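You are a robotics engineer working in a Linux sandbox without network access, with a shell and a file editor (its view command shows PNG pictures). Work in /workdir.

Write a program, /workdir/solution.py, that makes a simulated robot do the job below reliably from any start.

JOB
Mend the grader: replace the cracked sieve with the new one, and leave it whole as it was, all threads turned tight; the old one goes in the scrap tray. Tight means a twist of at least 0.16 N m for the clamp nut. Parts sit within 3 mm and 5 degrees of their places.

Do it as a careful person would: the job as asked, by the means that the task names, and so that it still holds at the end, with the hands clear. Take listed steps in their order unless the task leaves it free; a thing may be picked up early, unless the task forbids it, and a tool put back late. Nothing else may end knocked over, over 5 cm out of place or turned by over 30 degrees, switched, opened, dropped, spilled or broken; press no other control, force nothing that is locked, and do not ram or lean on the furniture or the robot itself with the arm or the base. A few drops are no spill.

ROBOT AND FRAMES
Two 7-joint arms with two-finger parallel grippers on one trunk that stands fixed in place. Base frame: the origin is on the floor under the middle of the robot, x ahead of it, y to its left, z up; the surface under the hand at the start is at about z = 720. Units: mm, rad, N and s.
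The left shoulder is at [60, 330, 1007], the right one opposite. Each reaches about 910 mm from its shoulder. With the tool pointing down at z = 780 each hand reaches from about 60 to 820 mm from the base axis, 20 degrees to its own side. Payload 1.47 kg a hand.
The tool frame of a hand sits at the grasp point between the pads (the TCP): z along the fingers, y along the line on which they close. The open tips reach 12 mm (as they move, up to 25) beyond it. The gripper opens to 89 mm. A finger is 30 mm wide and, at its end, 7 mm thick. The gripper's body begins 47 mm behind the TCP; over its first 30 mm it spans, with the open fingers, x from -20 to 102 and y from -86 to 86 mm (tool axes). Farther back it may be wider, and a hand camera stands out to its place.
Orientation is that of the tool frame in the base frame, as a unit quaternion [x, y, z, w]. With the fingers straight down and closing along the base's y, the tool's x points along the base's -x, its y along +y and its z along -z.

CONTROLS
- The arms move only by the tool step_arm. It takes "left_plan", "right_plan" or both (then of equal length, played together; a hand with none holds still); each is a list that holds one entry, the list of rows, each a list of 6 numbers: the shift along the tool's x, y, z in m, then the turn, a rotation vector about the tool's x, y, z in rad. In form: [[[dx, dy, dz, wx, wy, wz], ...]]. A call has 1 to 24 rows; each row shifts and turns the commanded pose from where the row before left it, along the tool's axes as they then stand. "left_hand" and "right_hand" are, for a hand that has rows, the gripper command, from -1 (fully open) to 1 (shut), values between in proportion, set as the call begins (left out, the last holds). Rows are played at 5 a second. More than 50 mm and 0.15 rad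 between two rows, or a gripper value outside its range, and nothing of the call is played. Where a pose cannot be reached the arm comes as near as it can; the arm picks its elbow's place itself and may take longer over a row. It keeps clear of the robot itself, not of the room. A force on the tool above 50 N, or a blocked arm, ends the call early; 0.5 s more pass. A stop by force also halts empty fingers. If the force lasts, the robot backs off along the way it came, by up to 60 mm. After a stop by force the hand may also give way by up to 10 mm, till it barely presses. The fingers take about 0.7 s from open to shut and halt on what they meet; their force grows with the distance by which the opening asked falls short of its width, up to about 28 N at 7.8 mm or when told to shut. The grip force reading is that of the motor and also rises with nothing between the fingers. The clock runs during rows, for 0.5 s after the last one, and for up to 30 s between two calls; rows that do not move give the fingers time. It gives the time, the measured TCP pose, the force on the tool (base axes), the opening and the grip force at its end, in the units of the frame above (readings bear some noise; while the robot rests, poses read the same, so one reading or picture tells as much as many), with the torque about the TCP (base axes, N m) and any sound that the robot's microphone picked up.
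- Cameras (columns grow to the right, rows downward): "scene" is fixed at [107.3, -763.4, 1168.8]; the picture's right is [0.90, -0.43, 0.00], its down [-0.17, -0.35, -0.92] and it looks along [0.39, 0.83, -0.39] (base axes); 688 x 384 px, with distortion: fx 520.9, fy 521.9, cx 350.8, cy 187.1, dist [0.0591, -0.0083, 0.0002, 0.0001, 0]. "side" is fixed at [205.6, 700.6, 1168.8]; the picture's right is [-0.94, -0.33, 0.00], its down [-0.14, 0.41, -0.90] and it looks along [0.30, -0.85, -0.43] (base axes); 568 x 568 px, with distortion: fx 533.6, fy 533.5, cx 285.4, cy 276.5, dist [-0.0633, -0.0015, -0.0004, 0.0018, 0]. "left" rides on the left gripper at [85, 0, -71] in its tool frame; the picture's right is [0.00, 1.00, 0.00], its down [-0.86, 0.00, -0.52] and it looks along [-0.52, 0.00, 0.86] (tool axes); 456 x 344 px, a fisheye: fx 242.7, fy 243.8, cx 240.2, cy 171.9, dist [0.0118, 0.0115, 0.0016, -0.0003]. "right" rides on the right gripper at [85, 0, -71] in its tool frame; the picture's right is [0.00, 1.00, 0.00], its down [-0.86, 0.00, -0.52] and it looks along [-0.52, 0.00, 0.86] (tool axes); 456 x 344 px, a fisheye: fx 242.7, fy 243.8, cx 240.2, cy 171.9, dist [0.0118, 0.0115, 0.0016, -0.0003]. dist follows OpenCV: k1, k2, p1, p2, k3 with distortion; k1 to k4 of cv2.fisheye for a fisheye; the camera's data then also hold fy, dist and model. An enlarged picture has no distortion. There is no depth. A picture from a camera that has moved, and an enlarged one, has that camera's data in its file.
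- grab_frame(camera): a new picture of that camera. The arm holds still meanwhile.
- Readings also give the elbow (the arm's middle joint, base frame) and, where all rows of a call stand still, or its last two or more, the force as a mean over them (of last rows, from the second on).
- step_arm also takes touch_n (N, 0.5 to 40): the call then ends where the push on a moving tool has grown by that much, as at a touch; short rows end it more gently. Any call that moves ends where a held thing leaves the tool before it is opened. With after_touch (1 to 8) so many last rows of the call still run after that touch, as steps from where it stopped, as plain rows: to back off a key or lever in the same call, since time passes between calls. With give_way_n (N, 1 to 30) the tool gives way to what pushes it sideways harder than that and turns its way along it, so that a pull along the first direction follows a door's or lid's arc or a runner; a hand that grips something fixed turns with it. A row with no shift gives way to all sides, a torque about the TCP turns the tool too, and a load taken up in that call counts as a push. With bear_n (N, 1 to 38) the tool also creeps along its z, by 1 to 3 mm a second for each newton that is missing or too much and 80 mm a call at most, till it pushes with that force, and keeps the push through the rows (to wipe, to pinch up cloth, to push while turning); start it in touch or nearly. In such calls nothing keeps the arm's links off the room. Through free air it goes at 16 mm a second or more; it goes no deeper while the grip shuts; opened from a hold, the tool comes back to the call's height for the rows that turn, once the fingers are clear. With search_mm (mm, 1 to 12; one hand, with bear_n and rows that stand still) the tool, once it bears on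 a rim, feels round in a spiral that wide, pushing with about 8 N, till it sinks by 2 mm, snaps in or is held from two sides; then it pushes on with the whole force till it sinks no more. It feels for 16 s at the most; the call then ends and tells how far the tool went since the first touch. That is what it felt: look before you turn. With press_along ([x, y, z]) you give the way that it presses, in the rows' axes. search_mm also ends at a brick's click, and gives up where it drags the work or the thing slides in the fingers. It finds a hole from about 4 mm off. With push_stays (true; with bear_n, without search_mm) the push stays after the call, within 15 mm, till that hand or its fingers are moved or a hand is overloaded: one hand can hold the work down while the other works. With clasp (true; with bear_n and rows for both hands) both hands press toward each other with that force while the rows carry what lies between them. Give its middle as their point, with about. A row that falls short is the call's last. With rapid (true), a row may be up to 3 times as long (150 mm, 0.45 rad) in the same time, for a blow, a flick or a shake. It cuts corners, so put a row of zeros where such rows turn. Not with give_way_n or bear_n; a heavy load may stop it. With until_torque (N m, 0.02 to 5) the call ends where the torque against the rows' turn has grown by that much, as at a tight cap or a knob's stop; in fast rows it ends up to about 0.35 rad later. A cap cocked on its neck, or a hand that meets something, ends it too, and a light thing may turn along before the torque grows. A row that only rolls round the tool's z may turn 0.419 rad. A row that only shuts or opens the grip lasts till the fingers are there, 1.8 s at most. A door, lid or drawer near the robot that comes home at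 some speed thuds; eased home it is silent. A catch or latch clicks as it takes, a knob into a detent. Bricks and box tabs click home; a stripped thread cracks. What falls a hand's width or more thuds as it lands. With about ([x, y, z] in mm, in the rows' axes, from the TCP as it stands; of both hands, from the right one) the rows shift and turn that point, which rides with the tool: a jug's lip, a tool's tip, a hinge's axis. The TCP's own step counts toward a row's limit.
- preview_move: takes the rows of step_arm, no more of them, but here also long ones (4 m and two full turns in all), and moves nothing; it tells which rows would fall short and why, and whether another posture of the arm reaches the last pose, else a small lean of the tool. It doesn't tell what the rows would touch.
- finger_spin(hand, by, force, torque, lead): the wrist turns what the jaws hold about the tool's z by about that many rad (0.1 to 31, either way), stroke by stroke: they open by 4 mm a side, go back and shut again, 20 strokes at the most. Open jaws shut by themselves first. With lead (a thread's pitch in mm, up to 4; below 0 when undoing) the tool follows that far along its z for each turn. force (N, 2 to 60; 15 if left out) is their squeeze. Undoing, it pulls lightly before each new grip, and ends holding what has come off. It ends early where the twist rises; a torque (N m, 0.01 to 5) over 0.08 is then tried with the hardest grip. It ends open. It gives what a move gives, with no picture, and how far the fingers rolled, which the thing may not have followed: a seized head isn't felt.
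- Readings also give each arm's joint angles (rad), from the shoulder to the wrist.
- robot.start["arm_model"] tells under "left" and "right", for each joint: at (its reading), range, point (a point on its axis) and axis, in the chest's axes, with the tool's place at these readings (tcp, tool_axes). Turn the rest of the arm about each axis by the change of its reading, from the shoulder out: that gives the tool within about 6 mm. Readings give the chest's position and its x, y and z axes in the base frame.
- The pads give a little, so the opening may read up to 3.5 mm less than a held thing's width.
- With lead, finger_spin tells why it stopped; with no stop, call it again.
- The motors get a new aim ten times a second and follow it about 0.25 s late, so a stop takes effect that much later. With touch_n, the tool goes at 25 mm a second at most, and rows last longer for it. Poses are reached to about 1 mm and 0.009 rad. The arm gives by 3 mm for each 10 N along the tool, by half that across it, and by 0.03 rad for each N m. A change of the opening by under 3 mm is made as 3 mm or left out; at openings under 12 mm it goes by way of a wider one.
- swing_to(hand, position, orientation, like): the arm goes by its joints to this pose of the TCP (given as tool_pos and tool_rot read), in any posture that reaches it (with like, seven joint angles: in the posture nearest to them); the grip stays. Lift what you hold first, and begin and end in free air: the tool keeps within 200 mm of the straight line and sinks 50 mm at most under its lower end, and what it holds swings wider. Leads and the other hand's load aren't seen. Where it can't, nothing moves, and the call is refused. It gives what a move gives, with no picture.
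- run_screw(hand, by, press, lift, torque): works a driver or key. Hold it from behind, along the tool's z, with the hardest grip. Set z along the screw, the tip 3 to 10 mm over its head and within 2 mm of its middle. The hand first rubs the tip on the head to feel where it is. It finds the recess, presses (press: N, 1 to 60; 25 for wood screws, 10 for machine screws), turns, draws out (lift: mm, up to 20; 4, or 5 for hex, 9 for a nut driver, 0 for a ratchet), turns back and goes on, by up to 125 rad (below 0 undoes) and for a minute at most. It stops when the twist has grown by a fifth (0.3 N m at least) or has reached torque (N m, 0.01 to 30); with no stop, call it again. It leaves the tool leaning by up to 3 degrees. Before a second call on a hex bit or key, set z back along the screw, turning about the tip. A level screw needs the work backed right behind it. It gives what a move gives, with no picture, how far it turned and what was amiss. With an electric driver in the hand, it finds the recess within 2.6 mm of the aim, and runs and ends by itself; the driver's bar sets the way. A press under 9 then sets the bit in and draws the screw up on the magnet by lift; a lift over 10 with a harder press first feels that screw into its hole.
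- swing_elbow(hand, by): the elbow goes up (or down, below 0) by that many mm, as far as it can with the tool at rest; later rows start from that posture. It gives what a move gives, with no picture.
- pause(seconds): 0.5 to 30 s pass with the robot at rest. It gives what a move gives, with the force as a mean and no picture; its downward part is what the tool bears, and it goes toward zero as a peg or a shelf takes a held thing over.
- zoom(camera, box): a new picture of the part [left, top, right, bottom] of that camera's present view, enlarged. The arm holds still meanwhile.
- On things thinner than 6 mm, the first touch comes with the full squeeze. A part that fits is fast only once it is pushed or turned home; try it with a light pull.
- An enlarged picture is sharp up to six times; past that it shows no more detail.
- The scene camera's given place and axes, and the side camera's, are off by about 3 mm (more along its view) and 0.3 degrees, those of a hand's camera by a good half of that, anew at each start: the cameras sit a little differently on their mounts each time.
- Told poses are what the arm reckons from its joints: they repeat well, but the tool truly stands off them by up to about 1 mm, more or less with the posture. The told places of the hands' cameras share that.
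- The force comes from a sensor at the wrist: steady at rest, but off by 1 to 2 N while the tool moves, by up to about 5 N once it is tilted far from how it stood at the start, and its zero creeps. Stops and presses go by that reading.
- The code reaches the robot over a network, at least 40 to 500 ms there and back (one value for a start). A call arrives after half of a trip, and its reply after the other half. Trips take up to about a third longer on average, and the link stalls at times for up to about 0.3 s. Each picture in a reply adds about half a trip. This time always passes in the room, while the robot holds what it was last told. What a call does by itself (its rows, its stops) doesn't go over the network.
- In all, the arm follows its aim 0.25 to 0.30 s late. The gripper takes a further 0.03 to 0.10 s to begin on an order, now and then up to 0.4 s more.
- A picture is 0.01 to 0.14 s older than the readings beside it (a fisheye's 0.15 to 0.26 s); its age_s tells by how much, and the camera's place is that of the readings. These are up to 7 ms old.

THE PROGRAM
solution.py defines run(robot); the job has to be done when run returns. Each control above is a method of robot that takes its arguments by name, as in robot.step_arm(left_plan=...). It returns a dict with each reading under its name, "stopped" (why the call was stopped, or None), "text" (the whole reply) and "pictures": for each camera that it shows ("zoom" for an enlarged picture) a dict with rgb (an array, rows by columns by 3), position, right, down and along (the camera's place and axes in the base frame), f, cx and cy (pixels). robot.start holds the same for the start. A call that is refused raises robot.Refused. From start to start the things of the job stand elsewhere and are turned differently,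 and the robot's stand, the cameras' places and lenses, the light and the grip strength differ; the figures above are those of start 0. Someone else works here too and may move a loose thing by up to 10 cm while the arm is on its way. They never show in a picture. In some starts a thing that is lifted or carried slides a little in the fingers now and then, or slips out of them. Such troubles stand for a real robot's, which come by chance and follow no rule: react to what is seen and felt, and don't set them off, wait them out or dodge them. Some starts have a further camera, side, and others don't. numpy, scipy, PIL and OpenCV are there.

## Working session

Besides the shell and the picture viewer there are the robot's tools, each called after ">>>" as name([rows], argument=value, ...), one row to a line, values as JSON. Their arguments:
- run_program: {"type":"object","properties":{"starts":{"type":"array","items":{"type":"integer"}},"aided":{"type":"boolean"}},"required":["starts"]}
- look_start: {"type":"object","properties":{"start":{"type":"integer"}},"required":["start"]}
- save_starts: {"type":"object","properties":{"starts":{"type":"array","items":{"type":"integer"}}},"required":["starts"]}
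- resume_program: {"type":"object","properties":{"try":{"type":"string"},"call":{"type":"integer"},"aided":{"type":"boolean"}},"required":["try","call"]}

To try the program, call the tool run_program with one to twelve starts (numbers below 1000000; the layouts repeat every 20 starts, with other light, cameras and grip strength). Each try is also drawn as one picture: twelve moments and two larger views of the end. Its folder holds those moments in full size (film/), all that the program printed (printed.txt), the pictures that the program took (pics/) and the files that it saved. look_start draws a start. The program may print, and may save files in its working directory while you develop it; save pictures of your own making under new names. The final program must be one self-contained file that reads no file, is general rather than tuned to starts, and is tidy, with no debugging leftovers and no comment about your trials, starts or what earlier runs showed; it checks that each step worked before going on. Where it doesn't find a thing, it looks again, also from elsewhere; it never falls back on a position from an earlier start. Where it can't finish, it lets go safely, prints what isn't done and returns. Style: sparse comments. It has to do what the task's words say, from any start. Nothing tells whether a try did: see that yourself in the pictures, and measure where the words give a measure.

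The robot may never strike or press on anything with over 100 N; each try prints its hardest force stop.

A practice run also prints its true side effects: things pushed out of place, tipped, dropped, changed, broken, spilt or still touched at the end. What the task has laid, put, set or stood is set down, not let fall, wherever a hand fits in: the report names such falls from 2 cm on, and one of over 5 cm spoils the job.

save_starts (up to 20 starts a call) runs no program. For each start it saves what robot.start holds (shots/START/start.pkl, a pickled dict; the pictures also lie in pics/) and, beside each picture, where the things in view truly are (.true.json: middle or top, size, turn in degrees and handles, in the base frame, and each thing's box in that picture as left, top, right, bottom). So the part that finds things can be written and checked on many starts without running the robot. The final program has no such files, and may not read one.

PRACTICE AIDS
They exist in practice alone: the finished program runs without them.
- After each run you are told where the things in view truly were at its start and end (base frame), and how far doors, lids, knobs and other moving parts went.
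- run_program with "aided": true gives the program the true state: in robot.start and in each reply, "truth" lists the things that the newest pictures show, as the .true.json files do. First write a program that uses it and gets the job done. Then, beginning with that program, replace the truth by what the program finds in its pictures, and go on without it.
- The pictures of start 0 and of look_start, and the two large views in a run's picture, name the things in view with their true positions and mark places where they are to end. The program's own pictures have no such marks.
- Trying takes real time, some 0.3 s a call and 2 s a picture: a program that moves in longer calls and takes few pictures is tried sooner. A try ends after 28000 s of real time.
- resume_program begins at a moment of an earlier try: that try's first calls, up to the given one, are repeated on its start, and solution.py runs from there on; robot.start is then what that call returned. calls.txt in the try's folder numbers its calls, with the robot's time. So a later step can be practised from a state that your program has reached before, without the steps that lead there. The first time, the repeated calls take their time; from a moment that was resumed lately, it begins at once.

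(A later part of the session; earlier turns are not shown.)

>>> run_program(starts=[4,7,10,11,12,13,14,15,16,17,18], aided=true)

```text
start 4: the program ran to its end; ended at 655 s after 335 calls; force stops 0; side effects: none; picture: runs/023_start4/film.png
truly, at the start (base frame, mm): green sieve middle [607.0, 50.0, 759.0], turned -90.0 degrees; blue sieve middle [607.0, 50.0, 780.0], turned -90.0 degrees; new sieve middle [560.0, -116.0, 733.0], turned 122.0 degrees; red sieve middle [607.0, 50.0, 822.0], turned -90.0 degrees; grader lid middle [607.0, 50.0, 844.0], turned -90.0 degrees; clamp nut middle [607.0, 50.0, 869.0], turned -90.0 degrees; cracked sieve middle [607.0, 50.0, 801.0], turned -90.0 degrees; scrap tray top [586.0, 278.0, 724.0], turned -119.0 degrees; scrap tray middle [586.0, 278.0, 737.0], turned -119.0 degrees; red plug middle [494.0, -296.0, 726.0], turned 0.0 degrees; grader base middle [607.0, 50.0, 795.0], turned -90.0 degrees; blue plug middle [588.0, -324.0, 726.0], turned 0.0 degrees; black plug middle [447.0, -406.0, 726.0], turned 0.0 degrees; thumb nut middle [547.0, 480.0, 728.0], turned -90.0 degrees
truly, at the end (base frame, mm): green sieve middle [607.0, 50.0, 759.0], turned -90.0 degrees; blue sieve middle [608.0, 50.0, 780.0], turned -90.0 degrees; new sieve middle [607.0, 51.0, 801.0], turned -88.0 degrees; red sieve middle [608.0, 50.0, 822.0], turned -89.0 degrees; grader lid middle [608.0, 50.0, 844.0], turned -90.0 degrees; clamp nut middle [607.0, 50.0, 868.0], turned -101.0 degrees; cracked sieve middle [588.0, 279.0, 737.0], turned -72.0 degrees; scrap tray top [586.0, 278.0, 724.0], turned -119.0 degrees; black plug middle [447.0, -406.0, 726.0], turned 0.0 degrees; red plug middle [494.0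, -296.0, 726.0], turned 0.0 degrees; green plug middle [541.0, -497.0, 726.0], turned 0.0 degrees; thumb nut middle [547.0, 480.0, 728.0], turned -90.0 degrees; thumb nut middle [547.0, 560.0, 728.0], turned -90.0 degrees; blue plug middle [588.0, -324.0, 726.0], turned 0.0 degrees; scrap tray middle [586.0, 278.0, 737.0], turned -119.0 degrees; spindle middle [697.0, 475.0, 765.0], turned -90.0 degrees
Looking again: the lid is not where it was.
The grader is mended.

start 7: the program ran to its end; ended at 798 s after 385 calls; force stops 0; side effects: none; picture: runs/023_start7/film.png
truly, at the start (base frame, mm): green sieve middle [507.0, 0.0, 759.0], turned -90.0 degrees; blue sieve middle [507.0, 0.0, 780.0], turned -90.0 degrees; new sieve middle [543.0, -207.0, 733.0], turned -109.0 degrees; red sieve middle [507.0, 0.0, 822.0], turned -90.0 degrees; grader lid middle [507.0, 0.0, 844.0], turned -90.0 degrees; clamp nut middle [507.0, 0.0, 869.0], turned -90.0 degrees; cracked sieve middle [507.0, 0.0, 801.0], turned -90.0 degrees; scrap tray top [619.0, 234.0, 724.0], turned -72.0 degrees; grader base middle [507.0, 0.0, 795.0], turned -90.0 degrees; red plug middle [394.0, -346.0, 726.0], turned 0.0 degrees; scrap tray middle [619.0, 234.0, 737.0], turned -72.0 degrees; blue plug middle [488.0, -374.0, 726.0], turned 0.0 degrees; spindle middle [597.0, 425.0, 765.0], turned -90.0 degrees; thumb nut middle [447.0, 430.0, 728.0], turned -90.0 degrees; black plug middle [347.0, -456.0, 726.0], turned 0.0 degrees; die block middle [597.0, 465.0, 738.0], turned -90.0 degrees
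truly, at the end (base frame, mm): green sieve middle [507.0, 0.0, 759.0], turned -90.0 degrees; blue sieve middle [507.0, 0.0, 780.0], turned -90.0 degrees; new sieve middle [507.0, -1.0, 801.0], turned -90.0 degrees; red sieve middle [507.0, -1.0, 822.0], turned -90.0 degrees; grader lid middle [508.0, 0.0, 844.0], turned -91.0 degrees; clamp nut middle [507.0, 0.0, 868.0], turned -93.0 degrees; cracked sieve middle [619.0, 238.0, 737.0], turned -70.0 degrees; scrap tray top [619.0, 234.0, 724.0], turned -72.0 degrees; black plug middle [347.0, -456.0, 726.0], turned 0.0 degrees; red plug middle [394.0, -346.0, 726.0], turned 0.0 degrees; thumb nut middle [447.0, 430.0, 728.0], turned -90.0 degrees; thumb nut middle [447.0, 510.0, 728.0], turned -90.0 degrees; green plug middle [441.0, -547.0, 726.0], turned 0.0 degrees; blue plug middle [488.0, -374.0, 726.0], turned 0.0 degrees; spindle middle [597.0, 425.0, 765.0], turned -90.0 degrees; cup die middle [597.0, 510.0, 756.0], turned -90.0 degrees
Looking again: the new sieve does not go down the post.
The grader is mended.

start 10: the program ran to its end; ended at 675 s after 343 calls; force stops 0; side effects: none; picture: runs/023_start10/film.png
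truly, at the start (base frame, mm): green sieve middle [507.0, 50.0, 759.0], turned -90.0 degrees; blue sieve middle [507.0, 50.0, 780.0], turned -90.0 degrees; new sieve middle [508.0, -163.0, 733.0], turned 131.0 degrees; red sieve middle [507.0, 50.0, 822.0], turned -90.0 degrees; grader lid middle [507.0, 50.0, 844.0], turned -90.0 degrees; clamp nut middle [507.0, 50.0, 869.0], turned -90.0 degrees; cracked sieve middle [507.0, 50.0, 801.0], turned -90.0 degrees; scrap tray top [497.0, 294.0, 724.0], turned -126.0 degrees; red plug middle [394.0, -296.0, 726.0], turned 0.0 degrees; blue plug middle [488.0, -324.0, 726.0], turned 0.0 degrees; scrap tray middle [497.0, 294.0, 737.0], turned -126.0 degrees; grader base middle [507.0, 50.0, 795.0], turned -90.0 degrees; spindle middle [597.0, 475.0, 765.0], turned -90.0 degrees; black plug middle [347.0, -406.0, 726.0], turned 0.0 degrees; thumb nut middle [447.0, 480.0, 728.0], turned -90.0 degrees
truly, at the end (base frame, mm): green sieve middle [507.0, 51.0, 759.0], turned -90.0 degrees; blue sieve middle [507.0, 50.0, 780.0], turned -90.0 degrees; new sieve middle [507.0, 50.0, 801.0], turned -91.0 degrees; red sieve middle [507.0, 50.0, 822.0], turned -90.0 degrees; grader lid middle [507.0, 50.0, 844.0], turned -90.0 degrees; clamp nut middle [507.0, 51.0, 868.0], turned -9.0 degrees; cracked sieve middle [500.0, 294.0, 737.0], turned -80.0 degrees; scrap tray top [497.0, 294.0, 724.0], turned -126.0 degrees; black plug middle [347.0, -406.0, 726.0], turned 0.0 degrees; thumb nut middle [447.0, 480.0, 728.0], turned -90.0 degrees; green plug middle [441.0, -497.0, 726.0], turned 0.0 degrees; red plug middle [394.0, -296.0, 726.0], turned 0.0 degrees; thumb nut middle [447.0, 560.0, 728.0], turned -90.0 degrees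; blue plug middle [488.0, -324.0, 726.0], turned 0.0 degrees; spindle middle [597.0, 475.0, 765.0], turned -90.0 degrees; scrap tray middle [497.0, 294.0, 737.0], turned -126.0 degrees
The grader is mended.

start 11: the program ran to its end; ended at 738 s after 338 calls; force stops 0; side effects: none; picture: runs/023_start11/film.png
truly, at the start (base frame, mm): green sieve middle [507.0, 0.0, 759.0], turned -90.0 degrees; blue sieve middle [507.0, 0.0, 780.0], turned -90.0 degrees; new sieve middle [438.0, -189.0, 733.0], turned 100.0 degrees; red sieve middle [507.0, 0.0, 822.0], turned -90.0 degrees; grader lid middle [507.0, 0.0, 844.0], turned -90.0 degrees; clamp nut middle [507.0, 0.0, 869.0], turned -90.0 degrees; cracked sieve middle [507.0, 0.0, 801.0], turned -90.0 degrees; scrap tray top [560.0, 235.0, 724.0], turned -50.0 degrees; scrap tray middle [560.0, 235.0, 737.0], turned -50.0 degrees; grader base middle [507.0, 0.0, 795.0], turned -90.0 degrees; red plug middle [394.0, -346.0, 726.0], turned 0.0 degrees; blue plug middle [488.0, -374.0, 726.0], turned 0.0 degrees; spindle middle [597.0, 425.0, 765.0], turned -90.0 degrees; thumb nut middle [447.0, 430.0, 728.0], turned -90.0 degrees
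truly, at the end (base frame, mm): green sieve middle [507.0, 0.0, 759.0], turned -91.0 degrees; blue sieve middle [508.0, 0.0, 780.0], turned -91.0 degrees; new sieve middle [507.0, 0.0, 801.0], turned -89.0 degrees; red sieve middle [508.0, 0.0, 822.0], turned -91.0 degrees; grader lid middle [508.0, 0.0, 844.0], turned -93.0 degrees; clamp nut middle [507.0, 0.0, 868.0], turned -90.0 degrees; cracked sieve middle [562.0, 237.0, 737.0], turned -66.0 degrees; scrap tray top [560.0, 235.0, 724.0], turned -50.0 degrees; black plug middle [347.0, -456.0, 726.0], turned 0.0 degrees; red plug middle [394.0, -346.0, 726.0], turned 0.0 degrees; thumb nut middle [447.0, 430.0, 728.0], turned -90.0 degrees; thumb nut middle [447.0, 510.0, 728.0], turned -90.0 degrees; green plug middle [441.0, -547.0, 726.0], turned 0.0 degrees; blue plug middle [488.0, -374.0, 726.0], turned 0.0 degrees; spindle middle [597.0, 425.0, 765.0], turned -90.0 degrees; cup die middle [597.0, 510.0, 756.0], turned -90.0 degrees
Looking again: the lid has left the fingers.
The grader is mended.

start 12: the program ran to its end; ended at 669 s after 328 calls; force stops 0; side effects: none; picture: runs/023_start12/film.png
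truly, at the start (base frame, mm): green sieve middle [507.0, -100.0, 759.0], turned -90.0 degrees; blue sieve middle [507.0, -100.0, 780.0], turned -90.0 degrees; new sieve middle [518.0, -316.0, 733.0], turned -112.0 degrees; red sieve middle [507.0, -100.0, 822.0], turned -90.0 degrees; grader lid middle [507.0, -100.0, 844.0], turned -90.0 degrees; clamp nut middle [507.0, -100.0, 869.0], turned -90.0 degrees; cracked sieve middle [507.0, -100.0, 801.0], turned -90.0 degrees; scrap tray top [462.0, 112.0, 724.0], turned -72.0 degrees; grader base middle [507.0, -100.0, 795.0], turned -90.0 degrees; scrap tray middle [462.0, 112.0, 737.0], turned -72.0 degrees; red plug middle [394.0, -446.0, 726.0], turned 0.0 degrees; blue plug middle [488.0, -474.0, 726.0], turned 0.0 degrees; thumb nut middle [447.0, 330.0, 728.0], turned -90.0 degrees; spindle middle [597.0, 325.0, 765.0], turned -90.0 degrees
truly, at the end (base frame, mm): green sieve middle [507.0, -100.0, 759.0], turned -90.0 degrees; blue sieve middle [507.0, -100.0, 780.0], turned -90.0 degrees; new sieve middle [507.0, -99.0, 801.0], turned -91.0 degrees; red sieve middle [508.0, -100.0, 822.0], turned -91.0 degrees; grader lid middle [507.0, -99.0, 844.0], turned -91.0 degrees; clamp nut middle [507.0, -100.0, 868.0], turned -102.0 degrees; cracked sieve middle [465.0, 110.0, 737.0], turned -70.0 degrees; scrap tray top [462.0, 112.0, 724.0], turned -72.0 degrees; red plug middle [394.0, -446.0, 726.0], turned 0.0 degrees; thumb nut middle [447.0, 410.0, 728.0], turned -90.0 degrees; black plug middle [347.0, -556.0, 726.0], turned 0.0 degrees; thumb nut middle [447.0, 330.0, 728.0], turned -90.0 degrees; blue plug middle [488.0, -474.0, 726.0], turned 0.0 degrees; spindle middle [597.0, 325.0, 765.0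], turned -90.0 degrees; cup die middle [597.0, 410.0, 756.0], turned -90.0 degrees; green plug middle [441.0, -647.0, 726.0], turned 0.0 degrees
The grader is mended.

start 13: the program ran to its end; ended at 696 s after 342 calls; force stops 0; side effects: none; picture: runs/023_start13/film.png
truly, at the start (base frame, mm): green sieve middle [557.0, 0.0, 759.0], turned -90.0 degrees; blue sieve middle [557.0, 0.0, 780.0], turned -90.0 degrees; new sieve middle [466.0, -209.0, 733.0], turned -142.0 degrees; red sieve middle [557.0, 0.0, 822.0], turned -90.0 degrees; grader lid middle [557.0, 0.0, 844.0], turned -90.0 degrees; clamp nut middle [557.0, 0.0, 869.0], turned -90.0 degrees; cracked sieve middle [557.0, 0.0, 801.0], turned -90.0 degrees; scrap tray top [506.0, 197.0, 724.0], turned -102.0 degrees; red plug middle [444.0, -346.0, 726.0], turned 0.0 degrees; grader base middle [557.0, 0.0, 795.0], turned -90.0 degrees; scrap tray middle [506.0, 197.0, 737.0], turned -102.0 degrees; blue plug middle [538.0, -374.0, 726.0], turned 0.0 degrees
truly, at the end (base frame, mm): green sieve middle [557.0, 0.0, 759.0], turned -90.0 degrees; blue sieve middle [557.0, 0.0, 780.0], turned -90.0 degrees; new sieve middle [558.0, 0.0, 801.0], turned -89.0 degrees; red sieve middle [558.0, 0.0, 822.0], turned -90.0 degrees; grader lid middle [558.0, 0.0, 844.0], turned -90.0 degrees; clamp nut middle [557.0, 0.0, 868.0], turned -98.0 degrees; cracked sieve middle [509.0, 197.0, 737.0], turned -77.0 degrees; scrap tray top [506.0, 197.0, 724.0], turned -102.0 degrees; black plug middle [397.0, -456.0, 726.0], turned 0.0 degrees; red plug middle [444.0, -346.0, 726.0], turned 0.0 degrees; thumb nut middle [497.0, 430.0, 728.0], turned -90.0 degrees; thumb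 nut middle [497.0, 510.0, 728.0], turned -90.0 degrees; green plug middle [491.0, -547.0, 726.0], turned 0.0 degrees; blue plug middle [538.0, -374.0, 726.0], turned 0.0 degrees; spindle middle [647.0, 425.0, 765.0], turned -90.0 degrees; scrap tray middle [506.0, 197.0, 737.0], turned -102.0 degrees
The grader is mended.

start 14: the program ran to its end; ended at 660 s after 329 calls; force stops 0; side effects: none; picture: runs/023_start14/film.png
truly, at the start (base frame, mm): green sieve middle [507.0, -50.0, 759.0], turned -90.0 degrees; blue sieve middle [507.0, -50.0, 780.0], turned -90.0 degrees; new sieve middle [483.0, -259.0, 733.0], turned -73.0 degrees; red sieve middle [507.0, -50.0, 822.0], turned -90.0 degrees; grader lid middle [507.0, -50.0, 844.0], turned -90.0 degrees; clamp nut middle [507.0, -50.0, 869.0], turned -90.0 degrees; cracked sieve middle [507.0, -50.0, 801.0], turned -90.0 degrees; scrap tray top [576.0, 130.0, 724.0], turned -97.0 degrees; grader base middle [507.0, -50.0, 795.0], turned -90.0 degrees; red plug middle [394.0, -396.0, 726.0], turned 0.0 degrees; blue plug middle [488.0, -424.0, 726.0], turned 0.0 degrees; scrap tray middle [576.0, 130.0, 737.0], turned -97.0 degrees
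truly, at the end (base frame, mm): green sieve middle [507.0, -50.0, 759.0], turned -90.0 degrees; blue sieve middle [507.0, -50.0, 780.0], turned -90.0 degrees; new sieve middle [508.0, -50.0, 801.0], turned -91.0 degrees; red sieve middle [507.0, -51.0, 822.0], turned -90.0 degrees; grader lid middle [508.0, -50.0, 844.0], turned -90.0 degrees; clamp nut middle [507.0, -50.0, 868.0], turned -9.0 degrees; cracked sieve middle [578.0, 132.0, 737.0], turned -69.0 degrees; scrap tray top [576.0, 130.0, 724.0], turned -97.0 degrees; red plug middle [394.0, -396.0, 726.0], turned 0.0 degrees; black plug middle [347.0, -506.0, 726.0], turned 0.0 degrees; thumb nut middle [447.0, 460.0, 728.0], turned -90.0 degrees; thumb nut middle [447.0, 380.0, 728.0], turned -90.0 degrees; blue plug middle [488.0, -424.0, 726.0], turned 0.0 degrees; green plug middle [441.0, -597.0, 726.0], turned 0.0 degrees; spindle middle [597.0, 375.0, 765.0], turned -90.0 degrees; cup die middle [597.0, 460.0, 756.0], turned -90.0 degrees
The grader is mended.

start 15: the program ran to its end; ended at 734 s after 338 calls; force stops 0; side effects: none; picture: runs/023_start15/film.png
truly, at the start (base frame, mm): green sieve middle [557.0, -100.0, 759.0], turned -90.0 degrees; blue sieve middle [557.0, -100.0, 780.0], turned -90.0 degrees; new sieve middle [510.0, -298.0, 733.0], turned -124.0 degrees; red sieve middle [557.0, -100.0, 822.0], turned -90.0 degrees; grader lid middle [557.0, -100.0, 844.0], turned -90.0 degrees; clamp nut middle [557.0, -100.0, 869.0], turned -90.0 degrees; cracked sieve middle [557.0, -100.0, 801.0], turned -90.0 degrees; scrap tray top [539.0, 141.0, 724.0], turned -70.0 degrees; scrap tray middle [539.0, 141.0, 737.0], turned -70.0 degrees; red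 plug middle [444.0, -446.0, 726.0], turned 0.0 degrees; thumb nut middle [497.0, 330.0, 728.0], turned -90.0 degrees; spindle middle [647.0, 325.0, 765.0], turned -90.0 degrees; blue plug middle [538.0, -474.0, 726.0], turned 0.0 degrees; grader base middle [557.0, -100.0, 795.0], turned -90.0 degrees; black plug middle [397.0, -556.0, 726.0], turned 0.0 degrees; thumb nut middle [497.0, 410.0, 728.0], turned -90.0 degrees
truly, at the end (base frame, mm): green sieve middle [557.0, -100.0, 759.0], turned -90.0 degrees; blue sieve middle [557.0, -100.0, 780.0], turned -90.0 degrees; new sieve middle [557.0, -101.0, 801.0], turned -89.0 degrees; red sieve middle [557.0, -100.0, 822.0], turned -91.0 degrees; grader lid middle [558.0, -101.0, 844.0], turned -90.0 degrees; clamp nut middle [557.0, -100.0, 868.0], turned -11.0 degrees; cracked sieve middle [541.0, 142.0, 737.0], turned -97.0 degrees; scrap tray top [539.0, 141.0, 724.0], turned -70.0 degrees; red plug middle [444.0, -446.0, 726.0], turned 0.0 degrees; black plug middle [397.0, -556.0, 726.0], turned 0.0 degrees; thumb nut middle [497.0, 410.0, 728.0], turned -90.0 degrees; thumb nut middle [497.0, 330.0, 728.0], turned -90.0 degrees; blue plug middle [538.0, -474.0, 726.0], turned 0.0 degrees; green plug middle [491.0, -647.0, 726.0], turned 0.0 degrees; spindle middle [647.0, 325.0, 765.0], turned -90.0 degrees; cup die middle [647.0, 410.0, 756.0], turned -90.0 degrees
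Looking again: the cracked sieve sticks on the post.
The grader is mended.

start 16: the program ran to its end; ended at 763 s after 331 calls; force stops 0; side effects: none; picture: runs/023_start16/film.png
truly, at the start (base frame, mm): green sieve middle [507.0, -50.0, 759.0], turned -90.0 degrees; blue sieve middle [507.0, -50.0, 780.0], turned -90.0 degrees; new sieve middle [595.0, -231.0, 733.0], turned 118.0 degrees; red sieve middle [507.0, -50.0, 822.0], turned -90.0 degrees; grader lid middle [507.0, -50.0, 844.0], turned -90.0 degrees; clamp nut middle [507.0, -50.0, 869.0], turned -90.0 degrees; cracked sieve middle [507.0, -50.0, 801.0], turned -90.0 degrees; scrap tray top [519.0, 187.0, 724.0], turned -77.0 degrees; red plug middle [394.0, -396.0, 726.0], turned 0.0 degrees; blue plug middle [488.0, -424.0, 726.0], turned 0.0 degrees; grader base middle [507.0, -50.0, 795.0], turned -90.0 degrees; scrap tray middle [519.0, 187.0, 737.0], turned -77.0 degrees; black plug middle [347.0, -506.0, 726.0], turned 0.0 degrees
truly, at the end (base frame, mm): green sieve middle [507.0, -50.0, 759.0], turned -90.0 degrees; blue sieve middle [507.0, -50.0, 780.0], turned -90.0 degrees; new sieve middle [507.0, -50.0, 801.0], turned -91.0 degrees; red sieve middle [507.0, -51.0, 822.0], turned -89.0 degrees; grader lid middle [507.0, -50.0, 844.0], turned -90.0 degrees; clamp nut middle [507.0, -50.0, 868.0], turned -98.0 degrees; cracked sieve middle [523.0, 187.0, 737.0], turned -89.0 degrees; scrap tray top [519.0, 187.0, 724.0], turned -77.0 degrees; red plug middle [394.0, -396.0, 726.0], turned 0.0 degrees; black plug middle [347.0, -506.0, 726.0], turned 0.0 degrees; thumb nut middle [447.0, 460.0, 728.0], turned -90.0 degrees; thumb nut middle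 [447.0, 380.0, 728.0], turned -90.0 degrees; blue plug middle [488.0, -424.0, 726.0], turned 0.0 degrees; green plug middle [441.0, -597.0, 726.0], turned 0.0 degrees; spindle middle [597.0, 375.0, 765.0], turned -90.0 degrees; cup die middle [597.0, 460.0, 756.0], turned -90.0 degrees
The grader is mended.

start 17: the program ran to its end; ended at 666 s after 334 calls; force stops 0; side effects: none; picture: runs/023_start17/film.png
truly, at the start (base frame, mm): green sieve middle [607.0, -100.0, 759.0], turned -90.0 degrees; blue sieve middle [607.0, -100.0, 780.0], turned -90.0 degrees; new sieve middle [610.0, -300.0, 733.0], turned -29.0 degrees; red sieve middle [607.0, -100.0, 822.0], turned -90.0 degrees; grader lid middle [607.0, -100.0, 844.0], turned -90.0 degrees; clamp nut middle [607.0, -100.0, 869.0], turned -90.0 degrees; cracked sieve middle [607.0, -100.0, 801.0], turned -90.0 degrees; scrap tray top [560.0, 170.0, 724.0], turned -77.0 degrees; grader base middle [607.0, -100.0, 795.0], turned -90.0 degrees; red plug middle [494.0, -446.0, 726.0], turned 0.0 degrees; scrap tray middle [560.0, 170.0, 737.0], turned -77.0 degrees
truly, at the end (base frame, mm): green sieve middle [607.0, -100.0, 759.0], turned -90.0 degrees; blue sieve middle [607.0, -100.0, 780.0], turned -90.0 degrees; new sieve middle [607.0, -100.0, 801.0], turned -89.0 degrees; red sieve middle [607.0, -100.0, 822.0], turned -90.0 degrees; grader lid middle [606.0, -101.0, 844.0], turned -90.0 degrees; clamp nut middle [607.0, -100.0, 868.0], turned -101.0 degrees; cracked sieve middle [563.0, 170.0, 737.0], turned 14.0 degrees; scrap tray top [560.0, 170.0, 724.0], turned -77.0 degrees; red plug middle [494.0, -446.0, 726.0], turned 0.0 degrees; black plug middle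 [447.0, -556.0, 726.0], turned 0.0 degrees; thumb nut middle [547.0, 410.0, 728.0], turned -90.0 degrees; thumb nut middle [547.0, 330.0, 728.0], turned -90.0 degrees; blue plug middle [588.0, -474.0, 726.0], turned 0.0 degrees; green plug middle [541.0, -647.0, 726.0], turned 0.0 degrees; spindle middle [697.0, 325.0, 765.0], turned -90.0 degrees; cup die middle [697.0, 410.0, 756.0], turned -90.0 degrees
The grader is mended.

start 18: the program ran to its end; ended at 643 s after 333 calls; force stops 0; side effects: none; picture: runs/023_start18/film.png
truly, at the start (base frame, mm): green sieve middle [557.0, -50.0, 759.0], turned -90.0 degrees; blue sieve middle [557.0, -50.0, 780.0], turned -90.0 degrees; new sieve middle [542.0, -239.0, 733.0], turned -141.0 degrees; red sieve middle [557.0, -50.0, 822.0], turned -90.0 degrees; grader lid middle [557.0, -50.0, 844.0], turned -90.0 degrees; clamp nut middle [557.0, -50.0, 869.0], turned -90.0 degrees; cracked sieve middle [557.0, -50.0, 801.0], turned -90.0 degrees; scrap tray top [634.0, 168.0, 724.0], turned -100.0 degrees; grader base middle [557.0, -50.0, 795.0], turned -90.0 degrees; red plug middle [444.0, -396.0, 726.0], turned 0.0 degrees; blue plug middle [538.0, -424.0, 726.0], turned 0.0 degrees; black plug middle [397.0, -506.0, 726.0], turned 0.0 degrees
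truly, at the end (base frame, mm): green sieve middle [557.0, -50.0, 759.0], turned -90.0 degrees; blue sieve middle [557.0, -50.0, 780.0], turned -90.0 degrees; new sieve middle [557.0, -49.0, 801.0], turned -89.0 degrees; red sieve middle [558.0, -50.0, 822.0], turned -90.0 degrees; grader lid middle [558.0, -50.0, 844.0], turned -93.0 degrees; clamp nut middle [557.0, -50.0, 868.0], turned -23.0 degrees; cracked sieve middle [637.0, 169.0, 737.0], turned -77.0 degrees; scrap tray top [634.0, 168.0, 724.0], turned -100.0 degrees; black plug middle [397.0, -506.0, 726.0], turned 0.0 degrees; red plug middle [444.0, -396.0, 726.0], turned 0.0 degrees; thumb nut middle [497.0, 460.0, 728.0], turned -90.0 degrees; thumb nut middle [497.0, 380.0, 728.0], turned -90.0 degrees; blue plug middle [538.0, -424.0, 726.0], turned 0.0 degrees; green plug middle [491.0, -597.0, 726.0], turned 0.0 degrees; spindle middle [647.0, 375.0, 765.0], turned -90.0 degrees; cup die middle [647.0, 460.0, 756.0], turned -90.0 degrees
Looking again: the new sieve is not where it was.
The grader is mended.
```

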